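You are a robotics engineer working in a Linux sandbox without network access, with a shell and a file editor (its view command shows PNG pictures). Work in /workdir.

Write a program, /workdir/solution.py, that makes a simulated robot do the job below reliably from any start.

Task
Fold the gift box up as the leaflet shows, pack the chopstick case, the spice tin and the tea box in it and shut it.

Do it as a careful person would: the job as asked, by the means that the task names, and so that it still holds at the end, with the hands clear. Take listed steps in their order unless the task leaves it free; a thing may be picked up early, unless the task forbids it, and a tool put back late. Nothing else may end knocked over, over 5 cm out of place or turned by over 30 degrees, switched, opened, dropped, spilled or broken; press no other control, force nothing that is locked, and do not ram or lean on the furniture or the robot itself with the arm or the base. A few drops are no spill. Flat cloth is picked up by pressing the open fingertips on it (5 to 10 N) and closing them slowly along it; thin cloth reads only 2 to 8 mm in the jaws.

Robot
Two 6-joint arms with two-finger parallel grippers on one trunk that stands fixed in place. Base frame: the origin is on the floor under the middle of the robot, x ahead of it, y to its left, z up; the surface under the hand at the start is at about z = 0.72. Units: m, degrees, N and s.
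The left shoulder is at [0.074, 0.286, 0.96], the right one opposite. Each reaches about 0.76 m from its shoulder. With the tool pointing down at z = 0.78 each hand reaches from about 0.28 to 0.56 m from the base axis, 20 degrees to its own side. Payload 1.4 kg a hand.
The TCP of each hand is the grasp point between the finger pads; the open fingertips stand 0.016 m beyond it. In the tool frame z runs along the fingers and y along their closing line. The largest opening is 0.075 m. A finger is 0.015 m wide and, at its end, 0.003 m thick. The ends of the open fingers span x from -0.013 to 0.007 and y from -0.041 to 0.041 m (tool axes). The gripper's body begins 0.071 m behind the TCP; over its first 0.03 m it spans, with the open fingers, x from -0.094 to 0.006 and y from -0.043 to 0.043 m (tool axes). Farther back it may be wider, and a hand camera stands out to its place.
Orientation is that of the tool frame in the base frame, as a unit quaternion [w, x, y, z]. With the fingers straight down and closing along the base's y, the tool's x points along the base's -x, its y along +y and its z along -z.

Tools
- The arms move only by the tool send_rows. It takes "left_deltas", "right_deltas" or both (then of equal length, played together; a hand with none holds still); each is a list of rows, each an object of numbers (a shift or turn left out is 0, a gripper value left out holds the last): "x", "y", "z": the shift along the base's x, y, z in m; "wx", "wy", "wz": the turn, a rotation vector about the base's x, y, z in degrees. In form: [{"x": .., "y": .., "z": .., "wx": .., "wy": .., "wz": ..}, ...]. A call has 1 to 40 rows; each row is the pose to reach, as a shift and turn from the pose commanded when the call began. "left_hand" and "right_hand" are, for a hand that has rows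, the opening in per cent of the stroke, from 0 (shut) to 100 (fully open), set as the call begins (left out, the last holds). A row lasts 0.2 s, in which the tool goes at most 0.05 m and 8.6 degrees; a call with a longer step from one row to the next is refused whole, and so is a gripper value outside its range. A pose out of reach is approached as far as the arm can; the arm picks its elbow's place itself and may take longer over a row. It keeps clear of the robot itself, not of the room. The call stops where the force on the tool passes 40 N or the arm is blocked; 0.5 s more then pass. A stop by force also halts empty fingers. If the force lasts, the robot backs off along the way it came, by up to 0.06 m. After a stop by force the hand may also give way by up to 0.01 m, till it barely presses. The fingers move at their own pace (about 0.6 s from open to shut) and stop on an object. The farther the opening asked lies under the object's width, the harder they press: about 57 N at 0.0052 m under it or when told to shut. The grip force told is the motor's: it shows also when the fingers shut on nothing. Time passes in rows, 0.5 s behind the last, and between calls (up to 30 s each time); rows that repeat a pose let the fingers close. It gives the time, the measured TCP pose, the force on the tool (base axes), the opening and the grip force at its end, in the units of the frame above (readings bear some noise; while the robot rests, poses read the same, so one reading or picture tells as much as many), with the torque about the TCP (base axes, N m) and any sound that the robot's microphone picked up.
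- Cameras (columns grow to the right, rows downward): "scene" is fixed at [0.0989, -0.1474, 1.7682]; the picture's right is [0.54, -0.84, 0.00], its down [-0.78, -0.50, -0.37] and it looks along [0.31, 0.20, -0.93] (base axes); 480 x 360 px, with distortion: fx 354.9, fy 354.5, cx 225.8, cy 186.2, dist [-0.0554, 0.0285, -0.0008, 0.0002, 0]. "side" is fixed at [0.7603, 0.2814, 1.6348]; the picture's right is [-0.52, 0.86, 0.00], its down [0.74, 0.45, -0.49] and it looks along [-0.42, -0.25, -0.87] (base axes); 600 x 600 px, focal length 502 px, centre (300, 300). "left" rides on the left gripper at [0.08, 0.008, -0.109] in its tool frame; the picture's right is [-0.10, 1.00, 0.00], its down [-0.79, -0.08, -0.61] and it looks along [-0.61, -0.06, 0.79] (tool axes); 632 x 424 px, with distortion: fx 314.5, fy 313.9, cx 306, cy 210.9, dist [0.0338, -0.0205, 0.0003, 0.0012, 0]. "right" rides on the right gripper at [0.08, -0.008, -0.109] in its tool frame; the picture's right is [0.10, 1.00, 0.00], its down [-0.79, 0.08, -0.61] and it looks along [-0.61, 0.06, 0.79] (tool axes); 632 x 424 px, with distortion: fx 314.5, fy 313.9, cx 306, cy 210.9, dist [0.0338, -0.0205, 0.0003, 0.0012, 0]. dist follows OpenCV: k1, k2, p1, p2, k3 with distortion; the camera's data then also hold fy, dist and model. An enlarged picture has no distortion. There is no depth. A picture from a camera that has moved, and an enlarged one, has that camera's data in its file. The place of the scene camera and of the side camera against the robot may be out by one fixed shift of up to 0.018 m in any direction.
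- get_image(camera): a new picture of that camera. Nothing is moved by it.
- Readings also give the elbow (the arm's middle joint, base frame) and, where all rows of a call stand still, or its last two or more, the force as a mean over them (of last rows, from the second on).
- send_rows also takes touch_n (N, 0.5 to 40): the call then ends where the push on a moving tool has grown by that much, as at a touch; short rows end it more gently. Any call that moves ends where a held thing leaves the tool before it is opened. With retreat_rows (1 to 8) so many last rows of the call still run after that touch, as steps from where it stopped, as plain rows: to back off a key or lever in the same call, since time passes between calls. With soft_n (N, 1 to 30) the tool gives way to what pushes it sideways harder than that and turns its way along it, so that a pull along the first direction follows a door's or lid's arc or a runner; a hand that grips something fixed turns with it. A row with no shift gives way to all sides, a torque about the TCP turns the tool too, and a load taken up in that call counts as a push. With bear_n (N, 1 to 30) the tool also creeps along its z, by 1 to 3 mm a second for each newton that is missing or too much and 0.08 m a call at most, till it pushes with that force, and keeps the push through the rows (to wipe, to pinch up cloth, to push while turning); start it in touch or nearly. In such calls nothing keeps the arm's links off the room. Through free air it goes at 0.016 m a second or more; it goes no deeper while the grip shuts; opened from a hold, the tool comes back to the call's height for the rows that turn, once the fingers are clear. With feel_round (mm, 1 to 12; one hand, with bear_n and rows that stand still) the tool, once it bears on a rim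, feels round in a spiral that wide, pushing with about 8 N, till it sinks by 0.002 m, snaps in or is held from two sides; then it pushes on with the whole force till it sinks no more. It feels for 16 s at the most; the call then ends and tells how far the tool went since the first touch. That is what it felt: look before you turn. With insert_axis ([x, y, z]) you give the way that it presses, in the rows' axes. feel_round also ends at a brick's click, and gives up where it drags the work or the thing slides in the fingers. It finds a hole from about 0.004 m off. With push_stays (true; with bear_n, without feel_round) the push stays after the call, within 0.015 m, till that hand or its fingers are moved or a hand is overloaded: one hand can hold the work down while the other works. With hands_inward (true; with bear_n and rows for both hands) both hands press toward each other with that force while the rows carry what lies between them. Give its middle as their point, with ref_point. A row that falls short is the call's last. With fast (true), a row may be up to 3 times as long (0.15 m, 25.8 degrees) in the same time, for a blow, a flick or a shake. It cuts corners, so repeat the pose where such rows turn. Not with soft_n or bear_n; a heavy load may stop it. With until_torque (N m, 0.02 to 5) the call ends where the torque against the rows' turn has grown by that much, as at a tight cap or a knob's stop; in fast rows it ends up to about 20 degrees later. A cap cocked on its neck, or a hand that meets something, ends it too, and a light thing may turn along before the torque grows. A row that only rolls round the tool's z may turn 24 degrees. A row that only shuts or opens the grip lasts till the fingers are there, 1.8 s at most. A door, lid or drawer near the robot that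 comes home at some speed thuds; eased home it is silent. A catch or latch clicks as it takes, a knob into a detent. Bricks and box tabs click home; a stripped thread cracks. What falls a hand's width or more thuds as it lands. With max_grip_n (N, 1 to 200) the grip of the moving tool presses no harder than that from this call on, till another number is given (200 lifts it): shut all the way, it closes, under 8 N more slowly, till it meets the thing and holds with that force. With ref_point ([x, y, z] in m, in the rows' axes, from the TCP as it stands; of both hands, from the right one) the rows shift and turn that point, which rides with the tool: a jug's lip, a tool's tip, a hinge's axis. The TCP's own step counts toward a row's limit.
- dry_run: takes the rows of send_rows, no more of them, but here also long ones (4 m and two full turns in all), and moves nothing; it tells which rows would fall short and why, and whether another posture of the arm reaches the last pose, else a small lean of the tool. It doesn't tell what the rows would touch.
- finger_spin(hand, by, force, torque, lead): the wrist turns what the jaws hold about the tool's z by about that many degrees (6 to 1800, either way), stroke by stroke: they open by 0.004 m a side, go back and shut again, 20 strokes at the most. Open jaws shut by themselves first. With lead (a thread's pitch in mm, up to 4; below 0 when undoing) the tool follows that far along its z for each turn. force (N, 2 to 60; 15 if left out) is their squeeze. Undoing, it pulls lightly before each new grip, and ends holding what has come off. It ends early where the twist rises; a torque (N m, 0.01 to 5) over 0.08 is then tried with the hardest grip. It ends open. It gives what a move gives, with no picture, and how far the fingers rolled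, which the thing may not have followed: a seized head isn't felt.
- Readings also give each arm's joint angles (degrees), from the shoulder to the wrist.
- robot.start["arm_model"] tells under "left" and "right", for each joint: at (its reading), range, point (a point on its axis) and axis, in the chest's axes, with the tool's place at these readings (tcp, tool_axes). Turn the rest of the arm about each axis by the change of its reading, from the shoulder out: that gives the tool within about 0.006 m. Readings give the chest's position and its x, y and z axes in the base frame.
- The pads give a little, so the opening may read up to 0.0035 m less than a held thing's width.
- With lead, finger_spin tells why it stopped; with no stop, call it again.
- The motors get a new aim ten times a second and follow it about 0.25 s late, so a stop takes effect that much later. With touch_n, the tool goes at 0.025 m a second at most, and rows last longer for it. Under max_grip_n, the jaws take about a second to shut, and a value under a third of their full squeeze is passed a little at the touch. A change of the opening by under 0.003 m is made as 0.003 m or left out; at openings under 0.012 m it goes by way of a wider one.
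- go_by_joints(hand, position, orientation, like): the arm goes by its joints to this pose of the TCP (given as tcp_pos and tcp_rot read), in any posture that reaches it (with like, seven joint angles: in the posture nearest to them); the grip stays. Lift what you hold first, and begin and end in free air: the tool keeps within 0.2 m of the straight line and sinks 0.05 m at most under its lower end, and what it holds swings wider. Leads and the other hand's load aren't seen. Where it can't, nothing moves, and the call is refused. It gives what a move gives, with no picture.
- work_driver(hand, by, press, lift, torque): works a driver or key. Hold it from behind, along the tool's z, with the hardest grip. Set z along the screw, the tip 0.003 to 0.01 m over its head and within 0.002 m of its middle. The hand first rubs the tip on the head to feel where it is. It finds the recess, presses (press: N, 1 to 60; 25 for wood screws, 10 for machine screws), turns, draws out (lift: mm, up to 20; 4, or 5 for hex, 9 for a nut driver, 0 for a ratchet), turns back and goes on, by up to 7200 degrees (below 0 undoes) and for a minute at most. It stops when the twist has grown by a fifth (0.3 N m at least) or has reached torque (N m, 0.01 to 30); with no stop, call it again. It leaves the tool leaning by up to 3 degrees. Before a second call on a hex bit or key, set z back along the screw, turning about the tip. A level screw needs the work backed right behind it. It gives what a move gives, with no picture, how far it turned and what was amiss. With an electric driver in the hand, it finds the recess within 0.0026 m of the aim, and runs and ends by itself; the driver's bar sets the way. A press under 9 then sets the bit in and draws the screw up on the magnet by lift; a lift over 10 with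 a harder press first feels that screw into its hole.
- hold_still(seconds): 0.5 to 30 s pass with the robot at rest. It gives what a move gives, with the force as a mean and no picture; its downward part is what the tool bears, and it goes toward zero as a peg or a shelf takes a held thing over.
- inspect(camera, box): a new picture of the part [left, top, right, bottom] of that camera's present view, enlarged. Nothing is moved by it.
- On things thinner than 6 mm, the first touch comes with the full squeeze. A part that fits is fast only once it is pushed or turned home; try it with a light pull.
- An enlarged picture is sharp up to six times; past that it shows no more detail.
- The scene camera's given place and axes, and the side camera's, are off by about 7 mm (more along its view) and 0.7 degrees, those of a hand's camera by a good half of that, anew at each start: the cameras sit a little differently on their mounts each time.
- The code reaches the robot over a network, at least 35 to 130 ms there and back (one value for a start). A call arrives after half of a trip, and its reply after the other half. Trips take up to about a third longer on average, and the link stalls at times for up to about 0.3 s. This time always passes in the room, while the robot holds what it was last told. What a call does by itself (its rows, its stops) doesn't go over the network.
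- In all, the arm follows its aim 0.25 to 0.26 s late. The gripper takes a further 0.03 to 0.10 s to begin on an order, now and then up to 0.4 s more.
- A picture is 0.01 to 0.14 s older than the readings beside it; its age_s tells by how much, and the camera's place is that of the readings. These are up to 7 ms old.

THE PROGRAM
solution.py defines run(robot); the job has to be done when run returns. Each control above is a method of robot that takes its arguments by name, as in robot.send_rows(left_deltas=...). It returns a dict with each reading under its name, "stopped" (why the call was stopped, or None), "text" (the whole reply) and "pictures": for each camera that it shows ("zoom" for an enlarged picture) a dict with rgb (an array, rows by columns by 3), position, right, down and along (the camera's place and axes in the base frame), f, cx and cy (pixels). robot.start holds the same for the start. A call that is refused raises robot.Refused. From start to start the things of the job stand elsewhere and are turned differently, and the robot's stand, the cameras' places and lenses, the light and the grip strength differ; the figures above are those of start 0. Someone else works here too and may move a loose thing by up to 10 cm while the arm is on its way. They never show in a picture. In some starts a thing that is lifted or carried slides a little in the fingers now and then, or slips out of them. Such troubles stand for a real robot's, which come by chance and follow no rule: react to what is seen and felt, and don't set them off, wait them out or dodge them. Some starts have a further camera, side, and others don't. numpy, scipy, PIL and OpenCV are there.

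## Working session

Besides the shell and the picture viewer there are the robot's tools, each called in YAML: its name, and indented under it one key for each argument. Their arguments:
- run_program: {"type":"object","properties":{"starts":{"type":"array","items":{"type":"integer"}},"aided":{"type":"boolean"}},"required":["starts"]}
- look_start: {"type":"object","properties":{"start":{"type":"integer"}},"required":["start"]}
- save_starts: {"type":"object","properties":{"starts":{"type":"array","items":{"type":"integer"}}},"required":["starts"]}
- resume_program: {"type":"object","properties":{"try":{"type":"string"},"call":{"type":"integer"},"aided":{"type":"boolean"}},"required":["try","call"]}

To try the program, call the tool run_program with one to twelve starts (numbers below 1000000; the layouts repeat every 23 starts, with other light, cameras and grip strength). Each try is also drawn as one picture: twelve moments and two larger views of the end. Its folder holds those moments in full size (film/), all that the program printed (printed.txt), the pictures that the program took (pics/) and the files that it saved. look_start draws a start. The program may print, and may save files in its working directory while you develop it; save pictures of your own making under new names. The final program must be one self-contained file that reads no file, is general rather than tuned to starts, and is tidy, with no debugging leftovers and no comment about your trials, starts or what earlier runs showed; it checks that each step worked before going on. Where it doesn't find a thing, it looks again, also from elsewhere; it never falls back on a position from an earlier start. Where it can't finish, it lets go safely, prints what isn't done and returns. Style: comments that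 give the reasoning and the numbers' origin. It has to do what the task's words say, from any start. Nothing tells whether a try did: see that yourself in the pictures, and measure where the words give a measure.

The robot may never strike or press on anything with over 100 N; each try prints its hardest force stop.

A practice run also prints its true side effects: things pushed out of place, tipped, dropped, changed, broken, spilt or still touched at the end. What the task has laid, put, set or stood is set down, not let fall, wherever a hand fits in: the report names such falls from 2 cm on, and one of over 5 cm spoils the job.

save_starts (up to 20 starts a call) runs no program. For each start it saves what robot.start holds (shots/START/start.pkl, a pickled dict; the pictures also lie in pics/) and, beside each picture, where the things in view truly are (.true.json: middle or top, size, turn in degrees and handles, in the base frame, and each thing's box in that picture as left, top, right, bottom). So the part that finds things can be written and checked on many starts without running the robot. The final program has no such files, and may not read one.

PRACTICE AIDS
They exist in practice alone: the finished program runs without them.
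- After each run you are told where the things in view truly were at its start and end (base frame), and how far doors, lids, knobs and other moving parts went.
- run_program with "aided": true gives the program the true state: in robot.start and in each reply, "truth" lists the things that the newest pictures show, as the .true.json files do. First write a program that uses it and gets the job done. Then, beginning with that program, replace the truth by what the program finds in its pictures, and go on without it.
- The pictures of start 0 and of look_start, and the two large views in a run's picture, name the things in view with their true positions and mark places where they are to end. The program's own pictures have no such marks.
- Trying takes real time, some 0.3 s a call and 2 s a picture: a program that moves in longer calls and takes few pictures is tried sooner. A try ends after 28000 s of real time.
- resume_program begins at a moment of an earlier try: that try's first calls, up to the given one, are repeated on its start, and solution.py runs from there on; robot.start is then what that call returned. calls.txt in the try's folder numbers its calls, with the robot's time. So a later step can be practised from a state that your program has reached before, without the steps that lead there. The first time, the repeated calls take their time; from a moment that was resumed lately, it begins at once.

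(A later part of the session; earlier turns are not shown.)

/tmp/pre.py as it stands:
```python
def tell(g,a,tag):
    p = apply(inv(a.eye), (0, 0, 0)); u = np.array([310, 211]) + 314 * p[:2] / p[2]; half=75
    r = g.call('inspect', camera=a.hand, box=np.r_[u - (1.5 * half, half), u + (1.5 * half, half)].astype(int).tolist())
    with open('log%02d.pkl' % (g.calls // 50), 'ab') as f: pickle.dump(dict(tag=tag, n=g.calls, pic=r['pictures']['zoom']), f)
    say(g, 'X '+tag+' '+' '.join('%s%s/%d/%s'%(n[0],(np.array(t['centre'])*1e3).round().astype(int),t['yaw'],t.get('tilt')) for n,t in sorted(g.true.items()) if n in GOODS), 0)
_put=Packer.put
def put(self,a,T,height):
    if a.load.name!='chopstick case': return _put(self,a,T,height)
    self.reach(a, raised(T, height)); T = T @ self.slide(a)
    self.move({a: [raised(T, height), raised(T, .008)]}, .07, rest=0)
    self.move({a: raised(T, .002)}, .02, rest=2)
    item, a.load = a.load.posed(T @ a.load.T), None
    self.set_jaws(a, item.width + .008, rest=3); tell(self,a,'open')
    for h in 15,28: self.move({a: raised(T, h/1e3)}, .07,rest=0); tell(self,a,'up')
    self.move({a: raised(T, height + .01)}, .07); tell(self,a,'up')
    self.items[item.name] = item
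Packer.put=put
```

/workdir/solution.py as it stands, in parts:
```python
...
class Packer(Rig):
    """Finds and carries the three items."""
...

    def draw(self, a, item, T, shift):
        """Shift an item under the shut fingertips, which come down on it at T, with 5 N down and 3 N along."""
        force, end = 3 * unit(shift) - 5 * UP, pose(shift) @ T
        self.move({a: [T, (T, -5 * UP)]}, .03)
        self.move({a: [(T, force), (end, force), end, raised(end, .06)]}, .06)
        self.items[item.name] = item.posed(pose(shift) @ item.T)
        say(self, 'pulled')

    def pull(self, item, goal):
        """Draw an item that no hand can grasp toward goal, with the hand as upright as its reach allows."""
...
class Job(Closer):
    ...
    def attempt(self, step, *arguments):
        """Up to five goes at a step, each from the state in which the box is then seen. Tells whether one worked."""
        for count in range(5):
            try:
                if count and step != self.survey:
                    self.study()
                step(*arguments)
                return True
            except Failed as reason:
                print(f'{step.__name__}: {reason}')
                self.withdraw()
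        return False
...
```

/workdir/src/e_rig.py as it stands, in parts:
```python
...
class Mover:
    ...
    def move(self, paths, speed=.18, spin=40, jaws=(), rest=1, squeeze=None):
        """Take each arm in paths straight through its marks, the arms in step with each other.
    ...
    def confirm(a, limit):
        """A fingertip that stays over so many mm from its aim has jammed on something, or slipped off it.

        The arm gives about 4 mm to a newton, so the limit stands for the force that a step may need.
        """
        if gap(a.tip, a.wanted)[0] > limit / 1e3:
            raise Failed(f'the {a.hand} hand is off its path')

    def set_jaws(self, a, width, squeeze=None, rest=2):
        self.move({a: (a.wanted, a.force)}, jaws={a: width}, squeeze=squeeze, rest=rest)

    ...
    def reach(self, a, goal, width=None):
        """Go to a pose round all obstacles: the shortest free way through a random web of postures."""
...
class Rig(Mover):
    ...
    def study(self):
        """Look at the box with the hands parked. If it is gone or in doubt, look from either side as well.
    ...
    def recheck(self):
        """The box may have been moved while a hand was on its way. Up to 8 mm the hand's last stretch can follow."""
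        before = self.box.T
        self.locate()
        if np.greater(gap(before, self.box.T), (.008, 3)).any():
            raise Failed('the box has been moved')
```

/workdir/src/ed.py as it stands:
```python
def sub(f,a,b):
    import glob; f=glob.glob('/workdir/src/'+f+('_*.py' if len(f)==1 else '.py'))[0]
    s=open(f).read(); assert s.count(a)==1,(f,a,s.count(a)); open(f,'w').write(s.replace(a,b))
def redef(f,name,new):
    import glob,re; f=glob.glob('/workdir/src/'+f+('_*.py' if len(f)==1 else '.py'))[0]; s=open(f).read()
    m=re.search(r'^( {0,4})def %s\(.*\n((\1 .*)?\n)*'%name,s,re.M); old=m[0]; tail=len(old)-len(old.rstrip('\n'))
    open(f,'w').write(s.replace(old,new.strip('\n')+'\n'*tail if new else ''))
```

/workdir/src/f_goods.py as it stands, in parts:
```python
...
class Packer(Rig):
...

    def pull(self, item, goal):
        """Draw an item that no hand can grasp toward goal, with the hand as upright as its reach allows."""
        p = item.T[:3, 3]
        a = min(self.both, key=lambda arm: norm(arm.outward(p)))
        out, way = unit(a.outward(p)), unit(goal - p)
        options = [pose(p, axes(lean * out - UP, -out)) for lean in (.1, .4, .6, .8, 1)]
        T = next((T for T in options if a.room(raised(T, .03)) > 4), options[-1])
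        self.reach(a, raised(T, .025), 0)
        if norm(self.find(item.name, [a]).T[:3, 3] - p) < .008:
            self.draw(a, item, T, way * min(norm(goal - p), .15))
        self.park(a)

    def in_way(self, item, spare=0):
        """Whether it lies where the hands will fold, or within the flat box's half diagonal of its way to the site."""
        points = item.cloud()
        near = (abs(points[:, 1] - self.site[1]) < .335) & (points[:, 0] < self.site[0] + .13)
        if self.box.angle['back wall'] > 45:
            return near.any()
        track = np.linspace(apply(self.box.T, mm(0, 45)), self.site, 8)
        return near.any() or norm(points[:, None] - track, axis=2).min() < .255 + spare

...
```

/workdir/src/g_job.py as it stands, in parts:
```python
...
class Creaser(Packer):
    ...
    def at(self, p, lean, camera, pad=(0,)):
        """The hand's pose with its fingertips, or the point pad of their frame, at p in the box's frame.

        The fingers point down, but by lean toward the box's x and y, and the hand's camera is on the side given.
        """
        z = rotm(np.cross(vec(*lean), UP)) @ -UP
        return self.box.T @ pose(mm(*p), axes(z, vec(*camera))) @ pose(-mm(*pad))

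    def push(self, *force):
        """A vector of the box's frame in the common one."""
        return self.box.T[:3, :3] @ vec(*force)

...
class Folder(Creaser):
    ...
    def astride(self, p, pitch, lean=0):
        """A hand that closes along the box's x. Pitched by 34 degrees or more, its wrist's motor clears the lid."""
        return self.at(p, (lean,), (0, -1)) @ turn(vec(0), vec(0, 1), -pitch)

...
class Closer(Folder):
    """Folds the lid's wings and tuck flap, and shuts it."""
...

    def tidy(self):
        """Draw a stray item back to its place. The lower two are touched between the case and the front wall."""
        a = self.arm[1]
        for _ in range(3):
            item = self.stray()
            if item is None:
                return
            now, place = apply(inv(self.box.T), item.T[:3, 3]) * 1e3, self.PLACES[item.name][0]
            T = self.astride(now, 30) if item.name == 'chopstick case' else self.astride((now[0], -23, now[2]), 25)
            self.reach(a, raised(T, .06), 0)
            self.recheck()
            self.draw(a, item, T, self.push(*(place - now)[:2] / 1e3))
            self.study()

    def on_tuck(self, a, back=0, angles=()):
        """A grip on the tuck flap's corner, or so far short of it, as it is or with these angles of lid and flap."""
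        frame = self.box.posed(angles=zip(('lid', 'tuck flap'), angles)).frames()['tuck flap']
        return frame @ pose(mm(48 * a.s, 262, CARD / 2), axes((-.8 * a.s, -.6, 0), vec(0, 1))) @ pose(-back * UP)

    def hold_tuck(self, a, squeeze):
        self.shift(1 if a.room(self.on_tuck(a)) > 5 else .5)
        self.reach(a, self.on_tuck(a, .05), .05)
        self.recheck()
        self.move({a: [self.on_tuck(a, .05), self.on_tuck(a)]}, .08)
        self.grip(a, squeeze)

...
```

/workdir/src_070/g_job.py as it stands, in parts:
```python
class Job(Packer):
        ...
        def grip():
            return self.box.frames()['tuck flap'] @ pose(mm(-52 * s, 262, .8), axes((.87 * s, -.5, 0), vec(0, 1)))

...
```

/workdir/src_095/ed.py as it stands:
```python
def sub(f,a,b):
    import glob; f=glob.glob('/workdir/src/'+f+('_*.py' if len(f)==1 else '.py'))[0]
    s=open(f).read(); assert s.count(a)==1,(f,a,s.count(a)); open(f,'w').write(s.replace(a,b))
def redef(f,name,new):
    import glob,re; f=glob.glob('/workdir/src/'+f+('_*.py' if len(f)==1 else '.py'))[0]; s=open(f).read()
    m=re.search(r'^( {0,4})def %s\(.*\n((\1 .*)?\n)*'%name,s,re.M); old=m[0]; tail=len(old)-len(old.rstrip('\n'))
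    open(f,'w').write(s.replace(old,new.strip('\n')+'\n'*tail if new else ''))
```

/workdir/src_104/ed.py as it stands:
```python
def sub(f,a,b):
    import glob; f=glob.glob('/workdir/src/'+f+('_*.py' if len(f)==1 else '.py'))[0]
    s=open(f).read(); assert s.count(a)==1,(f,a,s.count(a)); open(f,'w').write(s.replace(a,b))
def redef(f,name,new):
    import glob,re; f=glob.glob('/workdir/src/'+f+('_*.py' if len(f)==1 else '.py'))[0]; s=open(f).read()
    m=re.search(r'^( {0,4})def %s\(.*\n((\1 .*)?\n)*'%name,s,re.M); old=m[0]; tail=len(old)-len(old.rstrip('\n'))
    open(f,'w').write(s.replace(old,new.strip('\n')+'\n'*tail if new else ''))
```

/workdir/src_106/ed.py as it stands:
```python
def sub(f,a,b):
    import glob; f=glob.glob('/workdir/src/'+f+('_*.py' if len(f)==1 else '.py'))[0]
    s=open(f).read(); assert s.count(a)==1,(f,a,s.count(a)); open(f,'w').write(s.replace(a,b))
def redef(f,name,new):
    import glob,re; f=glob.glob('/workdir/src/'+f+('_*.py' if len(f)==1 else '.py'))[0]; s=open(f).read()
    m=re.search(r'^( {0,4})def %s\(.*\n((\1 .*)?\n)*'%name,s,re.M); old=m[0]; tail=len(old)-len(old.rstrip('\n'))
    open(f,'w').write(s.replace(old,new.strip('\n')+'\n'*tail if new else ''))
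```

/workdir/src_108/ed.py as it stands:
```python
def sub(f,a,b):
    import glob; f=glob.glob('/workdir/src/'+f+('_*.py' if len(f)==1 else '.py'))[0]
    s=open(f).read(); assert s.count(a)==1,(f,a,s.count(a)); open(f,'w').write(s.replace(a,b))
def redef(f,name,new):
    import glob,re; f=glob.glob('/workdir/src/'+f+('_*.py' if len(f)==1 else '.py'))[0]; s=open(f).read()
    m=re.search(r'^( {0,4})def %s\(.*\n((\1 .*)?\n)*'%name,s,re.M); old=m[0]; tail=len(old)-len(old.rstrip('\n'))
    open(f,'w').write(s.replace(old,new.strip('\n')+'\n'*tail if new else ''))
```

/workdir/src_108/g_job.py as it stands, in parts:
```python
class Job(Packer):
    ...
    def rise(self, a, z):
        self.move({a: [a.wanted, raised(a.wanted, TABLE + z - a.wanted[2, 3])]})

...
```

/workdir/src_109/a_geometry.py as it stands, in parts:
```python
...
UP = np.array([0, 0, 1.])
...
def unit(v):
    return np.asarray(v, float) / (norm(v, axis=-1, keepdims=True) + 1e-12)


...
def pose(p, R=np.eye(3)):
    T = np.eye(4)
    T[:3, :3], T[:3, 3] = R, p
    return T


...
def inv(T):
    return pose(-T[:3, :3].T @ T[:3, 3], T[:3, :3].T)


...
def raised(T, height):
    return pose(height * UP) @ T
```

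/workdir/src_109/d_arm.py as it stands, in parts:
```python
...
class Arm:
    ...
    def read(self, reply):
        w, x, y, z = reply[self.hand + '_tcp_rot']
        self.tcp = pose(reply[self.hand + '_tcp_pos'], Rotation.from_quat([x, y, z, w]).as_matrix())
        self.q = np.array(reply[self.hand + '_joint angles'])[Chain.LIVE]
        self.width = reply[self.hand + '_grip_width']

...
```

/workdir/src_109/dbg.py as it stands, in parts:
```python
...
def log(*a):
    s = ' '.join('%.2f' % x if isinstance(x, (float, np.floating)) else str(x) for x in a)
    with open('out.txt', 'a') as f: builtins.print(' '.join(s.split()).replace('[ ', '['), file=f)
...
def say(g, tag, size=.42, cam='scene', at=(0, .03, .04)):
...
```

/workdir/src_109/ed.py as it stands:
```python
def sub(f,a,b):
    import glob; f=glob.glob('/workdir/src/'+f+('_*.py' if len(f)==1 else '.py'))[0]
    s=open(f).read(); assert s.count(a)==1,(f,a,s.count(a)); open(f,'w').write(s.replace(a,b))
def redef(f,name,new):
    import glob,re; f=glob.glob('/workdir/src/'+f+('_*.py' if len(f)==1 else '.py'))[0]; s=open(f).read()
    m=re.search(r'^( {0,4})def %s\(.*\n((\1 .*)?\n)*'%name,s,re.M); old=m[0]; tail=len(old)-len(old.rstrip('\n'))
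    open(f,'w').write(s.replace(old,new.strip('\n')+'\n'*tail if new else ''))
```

View /workdir/dev/t.png

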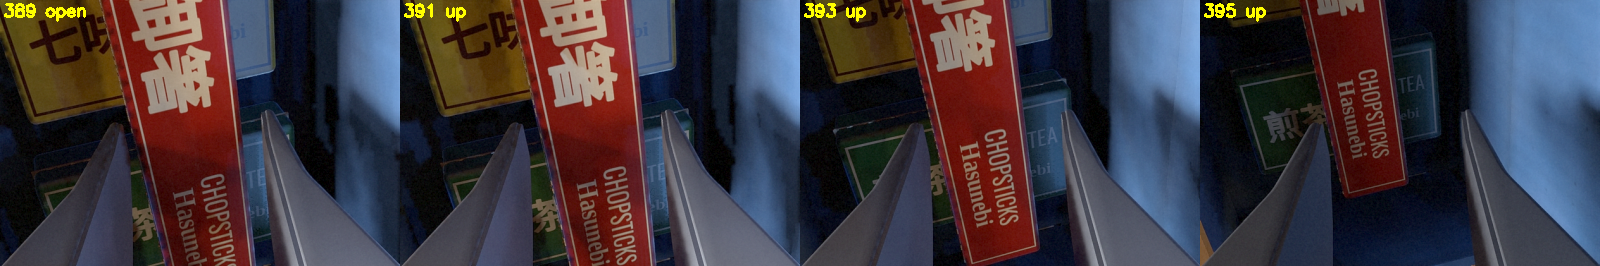

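```bash
cd /workdir; python3 - <<'EOF'
s=open('/tmp/pre.py').read(); s=s[:s.index('_put=')]+'''
def draw(self, a, item, T, shift):
    force, end = 3 * unit(shift) - 5 * UP, pose(shift) @ T
    self.move({a: [T, (T, -5 * UP)]}, .03); tell(self,a,'down')
    self.move({a: [(T, force), (end, force)]}, .06); tell(self,a,'end')
    self.move({a: [(end, 6 * unit(shift) - 3 * UP)]}, .06); tell(self,a,'end')
    self.move({a: [end, raised(end, .06)]}, .06); tell(self,a,'up'); 1/0
Packer.draw=draw
'''
open('/tmp/pre2.py','w').write(s)
EOF
PRE="$(cat /tmp/pre2.py)" SHOW=force,stay src/mk 109_start115/pack tidy
```

```text
(no output)
```

resume_program:
  try: "109_start115"
  call: 387
  aided: true

```text
start 115: the program ran to its end; ended at 839 s after 16 calls; force stops 0; side effects: none; picture: runs/114_start115/film.png
truly, at the start (base frame, m): gift box middle [0.45, -0.078, 0.721], turned 14.0 degrees; chopstick case middle [0.241, 0.301, 0.728], turned 122.0 degrees; gift box inside top [0.449, -0.075, 0.722], turned 14.0 degrees; spice tin middle [0.323, -0.272, 0.729], turned -18.0 degrees; tea box middle [0.417, -0.412, 0.729], turned -19.0 degrees; gift box left lid wing middle [0.306, 0.066, 0.721], turned to 0.0 degrees (shut 90.0, open 0.0); gift box left back ear middle [0.32, -0.022, 0.721], turned to 0.0 degrees (shut 90.0, open 0.0); gift box left wall top middle [0.299, -0.115, 0.721], turned to 0.0 degrees (shut 90.0, open 0.0); gift box left outer wall middle [0.331, -0.107, 0.721], turned to -0.0 degrees (shut 90.0, open 0.0); gift box left inner wall middle [0.267, -0.123, 0.721], turned to 0.0 degrees (shut 90.0, open 0.0); gift box lid middle [0.409, 0.09, 0.721], turned to -0.0 degrees (shut 90.0, open 0.0); gift box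 back wall middle [0.429, 0.006, 0.721], turned to -0.0 degrees (shut 90.0, open 0.0); gift box tuck flap middle [0.389, 0.17, 0.721], turned to -0.0 degrees (shut 90.0, open 0.0); gift box left front ear middle [0.36, -0.188, 0.721], turned to -0.0 degrees (shut 90.0, open 0.0); gift box right lid wing middle [0.512, 0.116, 0.721], turned to 0.0 degrees (shut 90.0, open 0.0); gift box right back ear middle [0.54, 0.031, 0.721], turned to 0.0 degrees (shut 90.0, open 0.0)
truly, at the end (base frame, m): gift box middle [0.431, 0.016, 0.721], turned -77.0 degrees; chopstick case middle [0.441, 0.018, 0.748], turned 108.0 degrees; gift box inside top [0.435, 0.017, 0.722], turned -77.0 degrees; spice tin middle [0.423, 0.044, 0.731], turned 14.0 degrees; tea box middle [0.428, -0.019, 0.731], turned 20.0 degrees; gift box right wall top middle [0.451, -0.07, 0.783], turned to 87.9 degrees (shut 90.0, open 0.0); gift box front wall middle [0.376, 0.003, 0.752], turned to 89.3 degrees (shut 90.0, open 0.0); gift box right front ear middle [0.42, -0.077, 0.751], turned to 89.5 degrees (shut 90.0, open 0.0); gift box right inner wall middle [0.451, -0.068, 0.753], turned to 92.4 degrees (shut 90.0, open 0.0); gift box right outer wall middle [0.452, -0.072, 0.752], turned to 89.6 degrees (shut 90.0, open 0.0); gift box right back ear middle [0.482, -0.063, 0.751], turned to 89.5 degrees (shut 90.0, open 0.0); gift box lid middle [0.497, 0.032, 0.837], turned to -10.8 degrees (shut 90.0, open 0.0); gift box back wall middle [0.486, 0.029, 0.752], turned to 89.2 degrees (shut 90.0, open 0.0); gift box right lid wing middle [0.521, -0.071, 0.838], turned to 1.1 degrees (shut 90.0, open 0.0); gift box left wall top middle [0.411, 0.103, 0.783], turned to 88.7 degrees (shut 90.0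, open 0.0); gift box left inner wall middle [0.411, 0.101, 0.753], turned to 91.7 degrees (shut 90.0, open 0.0)
truly, parts that move: gift box left lid wing turns from 90 (shut) to 0 (open) degrees: 0 at the start, 0 to 0.1 on the way, 0.1 at the end; gift box left back ear turns from 90 (shut) to 0 (open) degrees: 0 at the start, 0 to 0 on the way, 0 at the end; gift box left wall top turns from 90 (shut) to 0 (open) degrees: 0 at the start, 0 to 88.7 on the way, 88.7 at the end; gift box left outer wall turns from 90 (shut) to 0 (open) degrees: -0 at the start, -0 to 89.6 on the way, 89.6 at the end; gift box left inner wall turns from 90 (shut) to 0 (open) degrees: 0 at the start, 0 to 91.7 on the way, 91.7 at the end; gift box lid turns from 90 (shut) to 0 (open) degrees: -0 at the start, -10.8 to -0 on the way, -10.8 at the end; gift box back wall turns from 90 (shut) to 0 (open) degrees: -0 at the start, -0 to 89.2 on the way, 89.2 at the end; gift box tuck flap turns from 90 (shut) to 0 (open) degrees: -0 at the start, -0 to 18.3 on the way, 18.3 at the end
```

```bash
cd /workdir; grep ' X ' runs/114*/out.txt | cut -c1-190; python3 dev/sheet.py 114_start115 4 400 down end up
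```

```text
#397 X down c[424 5 748]/97/0 s[412 33 731]/3/0 t[404 -29 731]/9/0 R [35 -22 21] e[1 0 1] f[0 -2 10] q[43 38 108 12 104 34]
#399 X end c[441 18 748]/108/0 s[423 44 731]/14/0 t[428 -19 731]/20/0 R [30 3 22] e[-1 9 2] f[4 -5 6] q[41 41 103 13 104 33]
#401 X end c[441 18 748]/108/0 s[423 44 731]/14/0 t[428 -19 731]/20/0 R [26 16 27] e[-5 22 7] f[3 -5 2] q[40 41 102 12 104 32]
#403 X up c[441 18 748]/108/0 s[423 44 731]/14/0 t[428 -19 731]/20/0 R [33 -2 81] e[2 4 1] f[0 0 -3] q[41 34 99 26 103 32]
```

View /workdir/dev/t.png

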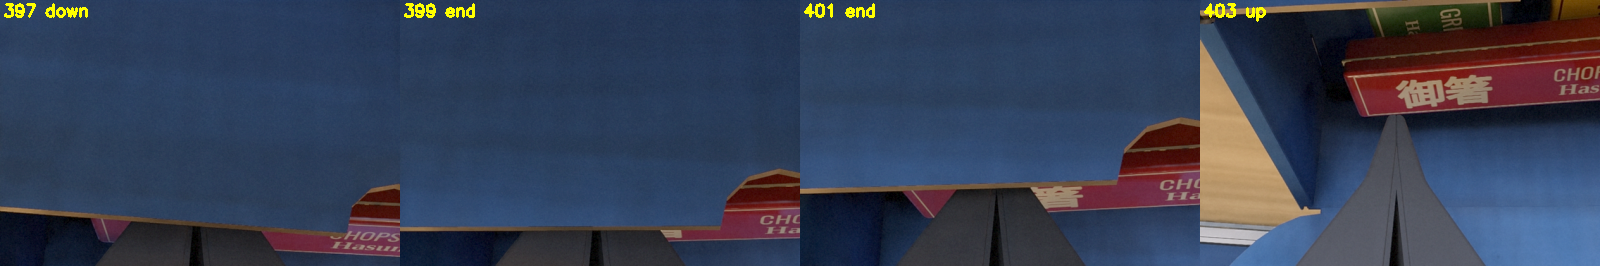

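```bash
cd /workdir; python3 - <<'EOF'
exec(open('/workdir/src/ed.py').read())
import re
p='/workdir/src/f_goods.py'; s=open(p).read(); o=open('/workdir/src_109/f_goods.py').read()
s=s[:s.index('    def draw(')]+o[o.index('    def pull('):o.index('    def in_way(')]+s[s.index('    def in_way('):]; open(p,'w').write(s)
p='/workdir/src/g_job.py'; s=open(p).read()
s=s[:s.index('    def tidy(')]+'''    def tidy(self):
        """Put stray items back in their places. They are gripped: drawn under a fingertip they'd take the box along."""
        a = self.arm[1]
        for item in itertools.islice(iter(self.stray, None), 4):
            now, place = inv(self.box.T) @ item.T, self.PLACES[item.name][0]
            x, y = now[:2, 3] * 1e3
            if item.name == 'chopstick case':
                T = self.at((x, y, 28), (0, 15), (a.s,))
            else:  # at y = -24 the leaning fingers just fit between the case and the front wall
                x -= (y + 24) * np.clip(now[0, 0] / now[1, 0], -1, 1)
                T = self.astride((x, -24, 12), 25)
            end = pose(self.push(place[0] - x, place[1] - y) / 1e3) @ T
            self.reach(a, raised(T, .06), item.width + .012)
            self.recheck()
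            self.move({a: T}, .04)
            say(self, 'on it')
            self.confirm(a, 12)
            self.grip(a, 12)
            self.move({a: [raised(T, .002), raised(end, .002), end]}, .03)
            say(self, 'back')
            self.set_jaws(a, item.width + .008, rest=3)
            self.rise(a, .085)
            self.study()

'''+s[s.index('    def on_tuck('):]; open(p,'w').write(s)
EOF
cat > /tmp/pre3.py <<'EOF'
_tidy=Closer.tidy
def tidy(g):
    _tidy(g); log('CASE TEST'); P=dict(g.PLACES); S=Closer.stray
    g.PLACES={**P,'chopstick case':((15,10,37),0)}; Q=[None,g.items['chopstick case']]; Closer.stray=lambda g:Q.pop(); _tidy(g)
    del g.PLACES; Closer.stray=S; _tidy(g)
Closer.tidy=tidy
EOF
PRE="$(cat /tmp/pre3.py)" SHOW=stay src/mk 109_start115/pack tidy
```

```text
(no output)
```

resume_program:
  try: "109_start115"
  call: 387
  aided: true

```text
start 115: the program ran to its end; ended at 955 s after 56 calls; force stops 0; side effects: none; picture: runs/115_start115/film.png
truly, at the start (base frame, m): gift box middle [0.45, -0.078, 0.721], turned 14.0 degrees; chopstick case middle [0.241, 0.301, 0.728], turned 122.0 degrees; gift box inside top [0.449, -0.075, 0.722], turned 14.0 degrees; spice tin middle [0.323, -0.272, 0.729], turned -18.0 degrees; tea box middle [0.417, -0.412, 0.729], turned -19.0 degrees; gift box left lid wing middle [0.306, 0.066, 0.721], turned to 0.0 degrees (shut 90.0, open 0.0); gift box left back ear middle [0.32, -0.022, 0.721], turned to 0.0 degrees (shut 90.0, open 0.0); gift box left wall top middle [0.299, -0.115, 0.721], turned to 0.0 degrees (shut 90.0, open 0.0); gift box left outer wall middle [0.331, -0.107, 0.721], turned to -0.0 degrees (shut 90.0, open 0.0); gift box left inner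 wall middle [0.267, -0.123, 0.721], turned to 0.0 degrees (shut 90.0, open 0.0); gift box lid middle [0.409, 0.09, 0.721], turned to -0.0 degrees (shut 90.0, open 0.0); gift box back wall middle [0.429, 0.006, 0.721], turned to -0.0 degrees (shut 90.0, open 0.0); gift box tuck flap middle [0.389, 0.17, 0.721], turned to -0.0 degrees (shut 90.0, open 0.0); gift box left front ear middle [0.36, -0.188, 0.721], turned to -0.0 degrees (shut 90.0, open 0.0); gift box right lid wing middle [0.512, 0.116, 0.721], turned to 0.0 degrees (shut 90.0, open 0.0); gift box right back ear middle [0.54, 0.031, 0.721], turned to 0.0 degrees (shut 90.0, open 0.0)
truly, at the end (base frame, m): gift box middle [0.413, 0.005, 0.721], turned -87.0 degrees; chopstick case middle [0.421, 0.004, 0.748], turned 94.0 degrees; gift box inside top [0.417, 0.005, 0.722], turned -87.0 degrees; spice tin middle [0.411, 0.033, 0.731], turned 4.0 degrees; tea box middle [0.421, -0.024, 0.731], turned 8.0 degrees
truly, parts that move: gift box left lid wing turns from 90 (shut) to 0 (open) degrees: 0 at the start, 0 to 0.1 on the way, 0.1 at the end; gift box left back ear turns from 90 (shut) to 0 (open) degrees: 0 at the start, 0 to 89.5 on the way, 89.5 at the end; gift box left wall top turns from 90 (shut) to 0 (open) degrees: 0 at the start, 0 to 88.7 on the way, 88.7 at the end; gift box left outer wall turns from 90 (shut) to 0 (open) degrees: -0 at the start, -0 to 89.6 on the way, 89.6 at the end; gift box left inner wall turns from 90 (shut) to 0 (open) degrees: 0 at the start, 0 to 91.7 on the way, 91.7 at the end; gift box lid turns from 90 (shut) to 0 (open) degrees: -0 at the start, -10.8 to -0 on the way, -10.8 at the end; gift box back wall turns from 90 (shut) to 0 (open) degrees: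 -0 at the start, -0 to 89.3 on the way, 89.3 at the end; gift box tuck flap turns from 90 (shut) to 0 (open) degrees: -0 at the start, -0 to 18.3 on the way, 18.3 at the end
```

```bash
cd /workdir; grep -v -E 'spot|locate|corners' runs/115*/out.txt | cut -c1-130; src/it 115
```

```text
#396 on it R [34 -21 13] e[0 2 1] w58
#399 back R [29 -6 13] e[-2 1 1] w46
CASE TEST
#412 on it R [-5 30 27] e[0 0 -1] w40
#416 back R [11 14 30] e[-4 3 2] w28
#429 on it R [10 8 28] e[-2 -1 0] w40
#433 back R [0 12 31] e[0 2 3] w28
CHECKPOINT tidy 443 t=955 02:51:45
115 s#389(-28 -1 1) t#389(34 -11 7) c#389(0 10 5) t#403(29 6 5) c#403(-4 29 3) c#420(13 9 0) c#437(1 8 1)
```

```bash
cd /workdir; python3 - <<'EOF'
exec(open('/workdir/src/ed.py').read())
sub('g',"            except Failed as reason:\n","            except (Failed, ValueError, cv2.error) as reason:  # a picture that shows nothing can trip the numerics\n")
EOF
src/mk; src/f 4; src/fin; cp -r src src_116; cp solution.py final_116.py
cat > src/p <<'EOF'
#!/bin/bash
# p RUN: what the clean program printed, per start
for d in /workdir/runs/$1_start*; do echo "${d##*start}: $(tr '\n' '|' < $d/printed.txt | cut -c1-500)"; done
EOF
chmod +x src/p; grep -c -E 'say\(|log\(' solution.py; grep -n 'log(' solution.py
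```

```text
CHECKPOINT shut 461 t=0 02:54:10 cpu 84 /tmp/f4
1853 lines; longest 120
1
456:    light = np.log(np.maximum(view.at(view.red, pixels), 0) + .05)
```

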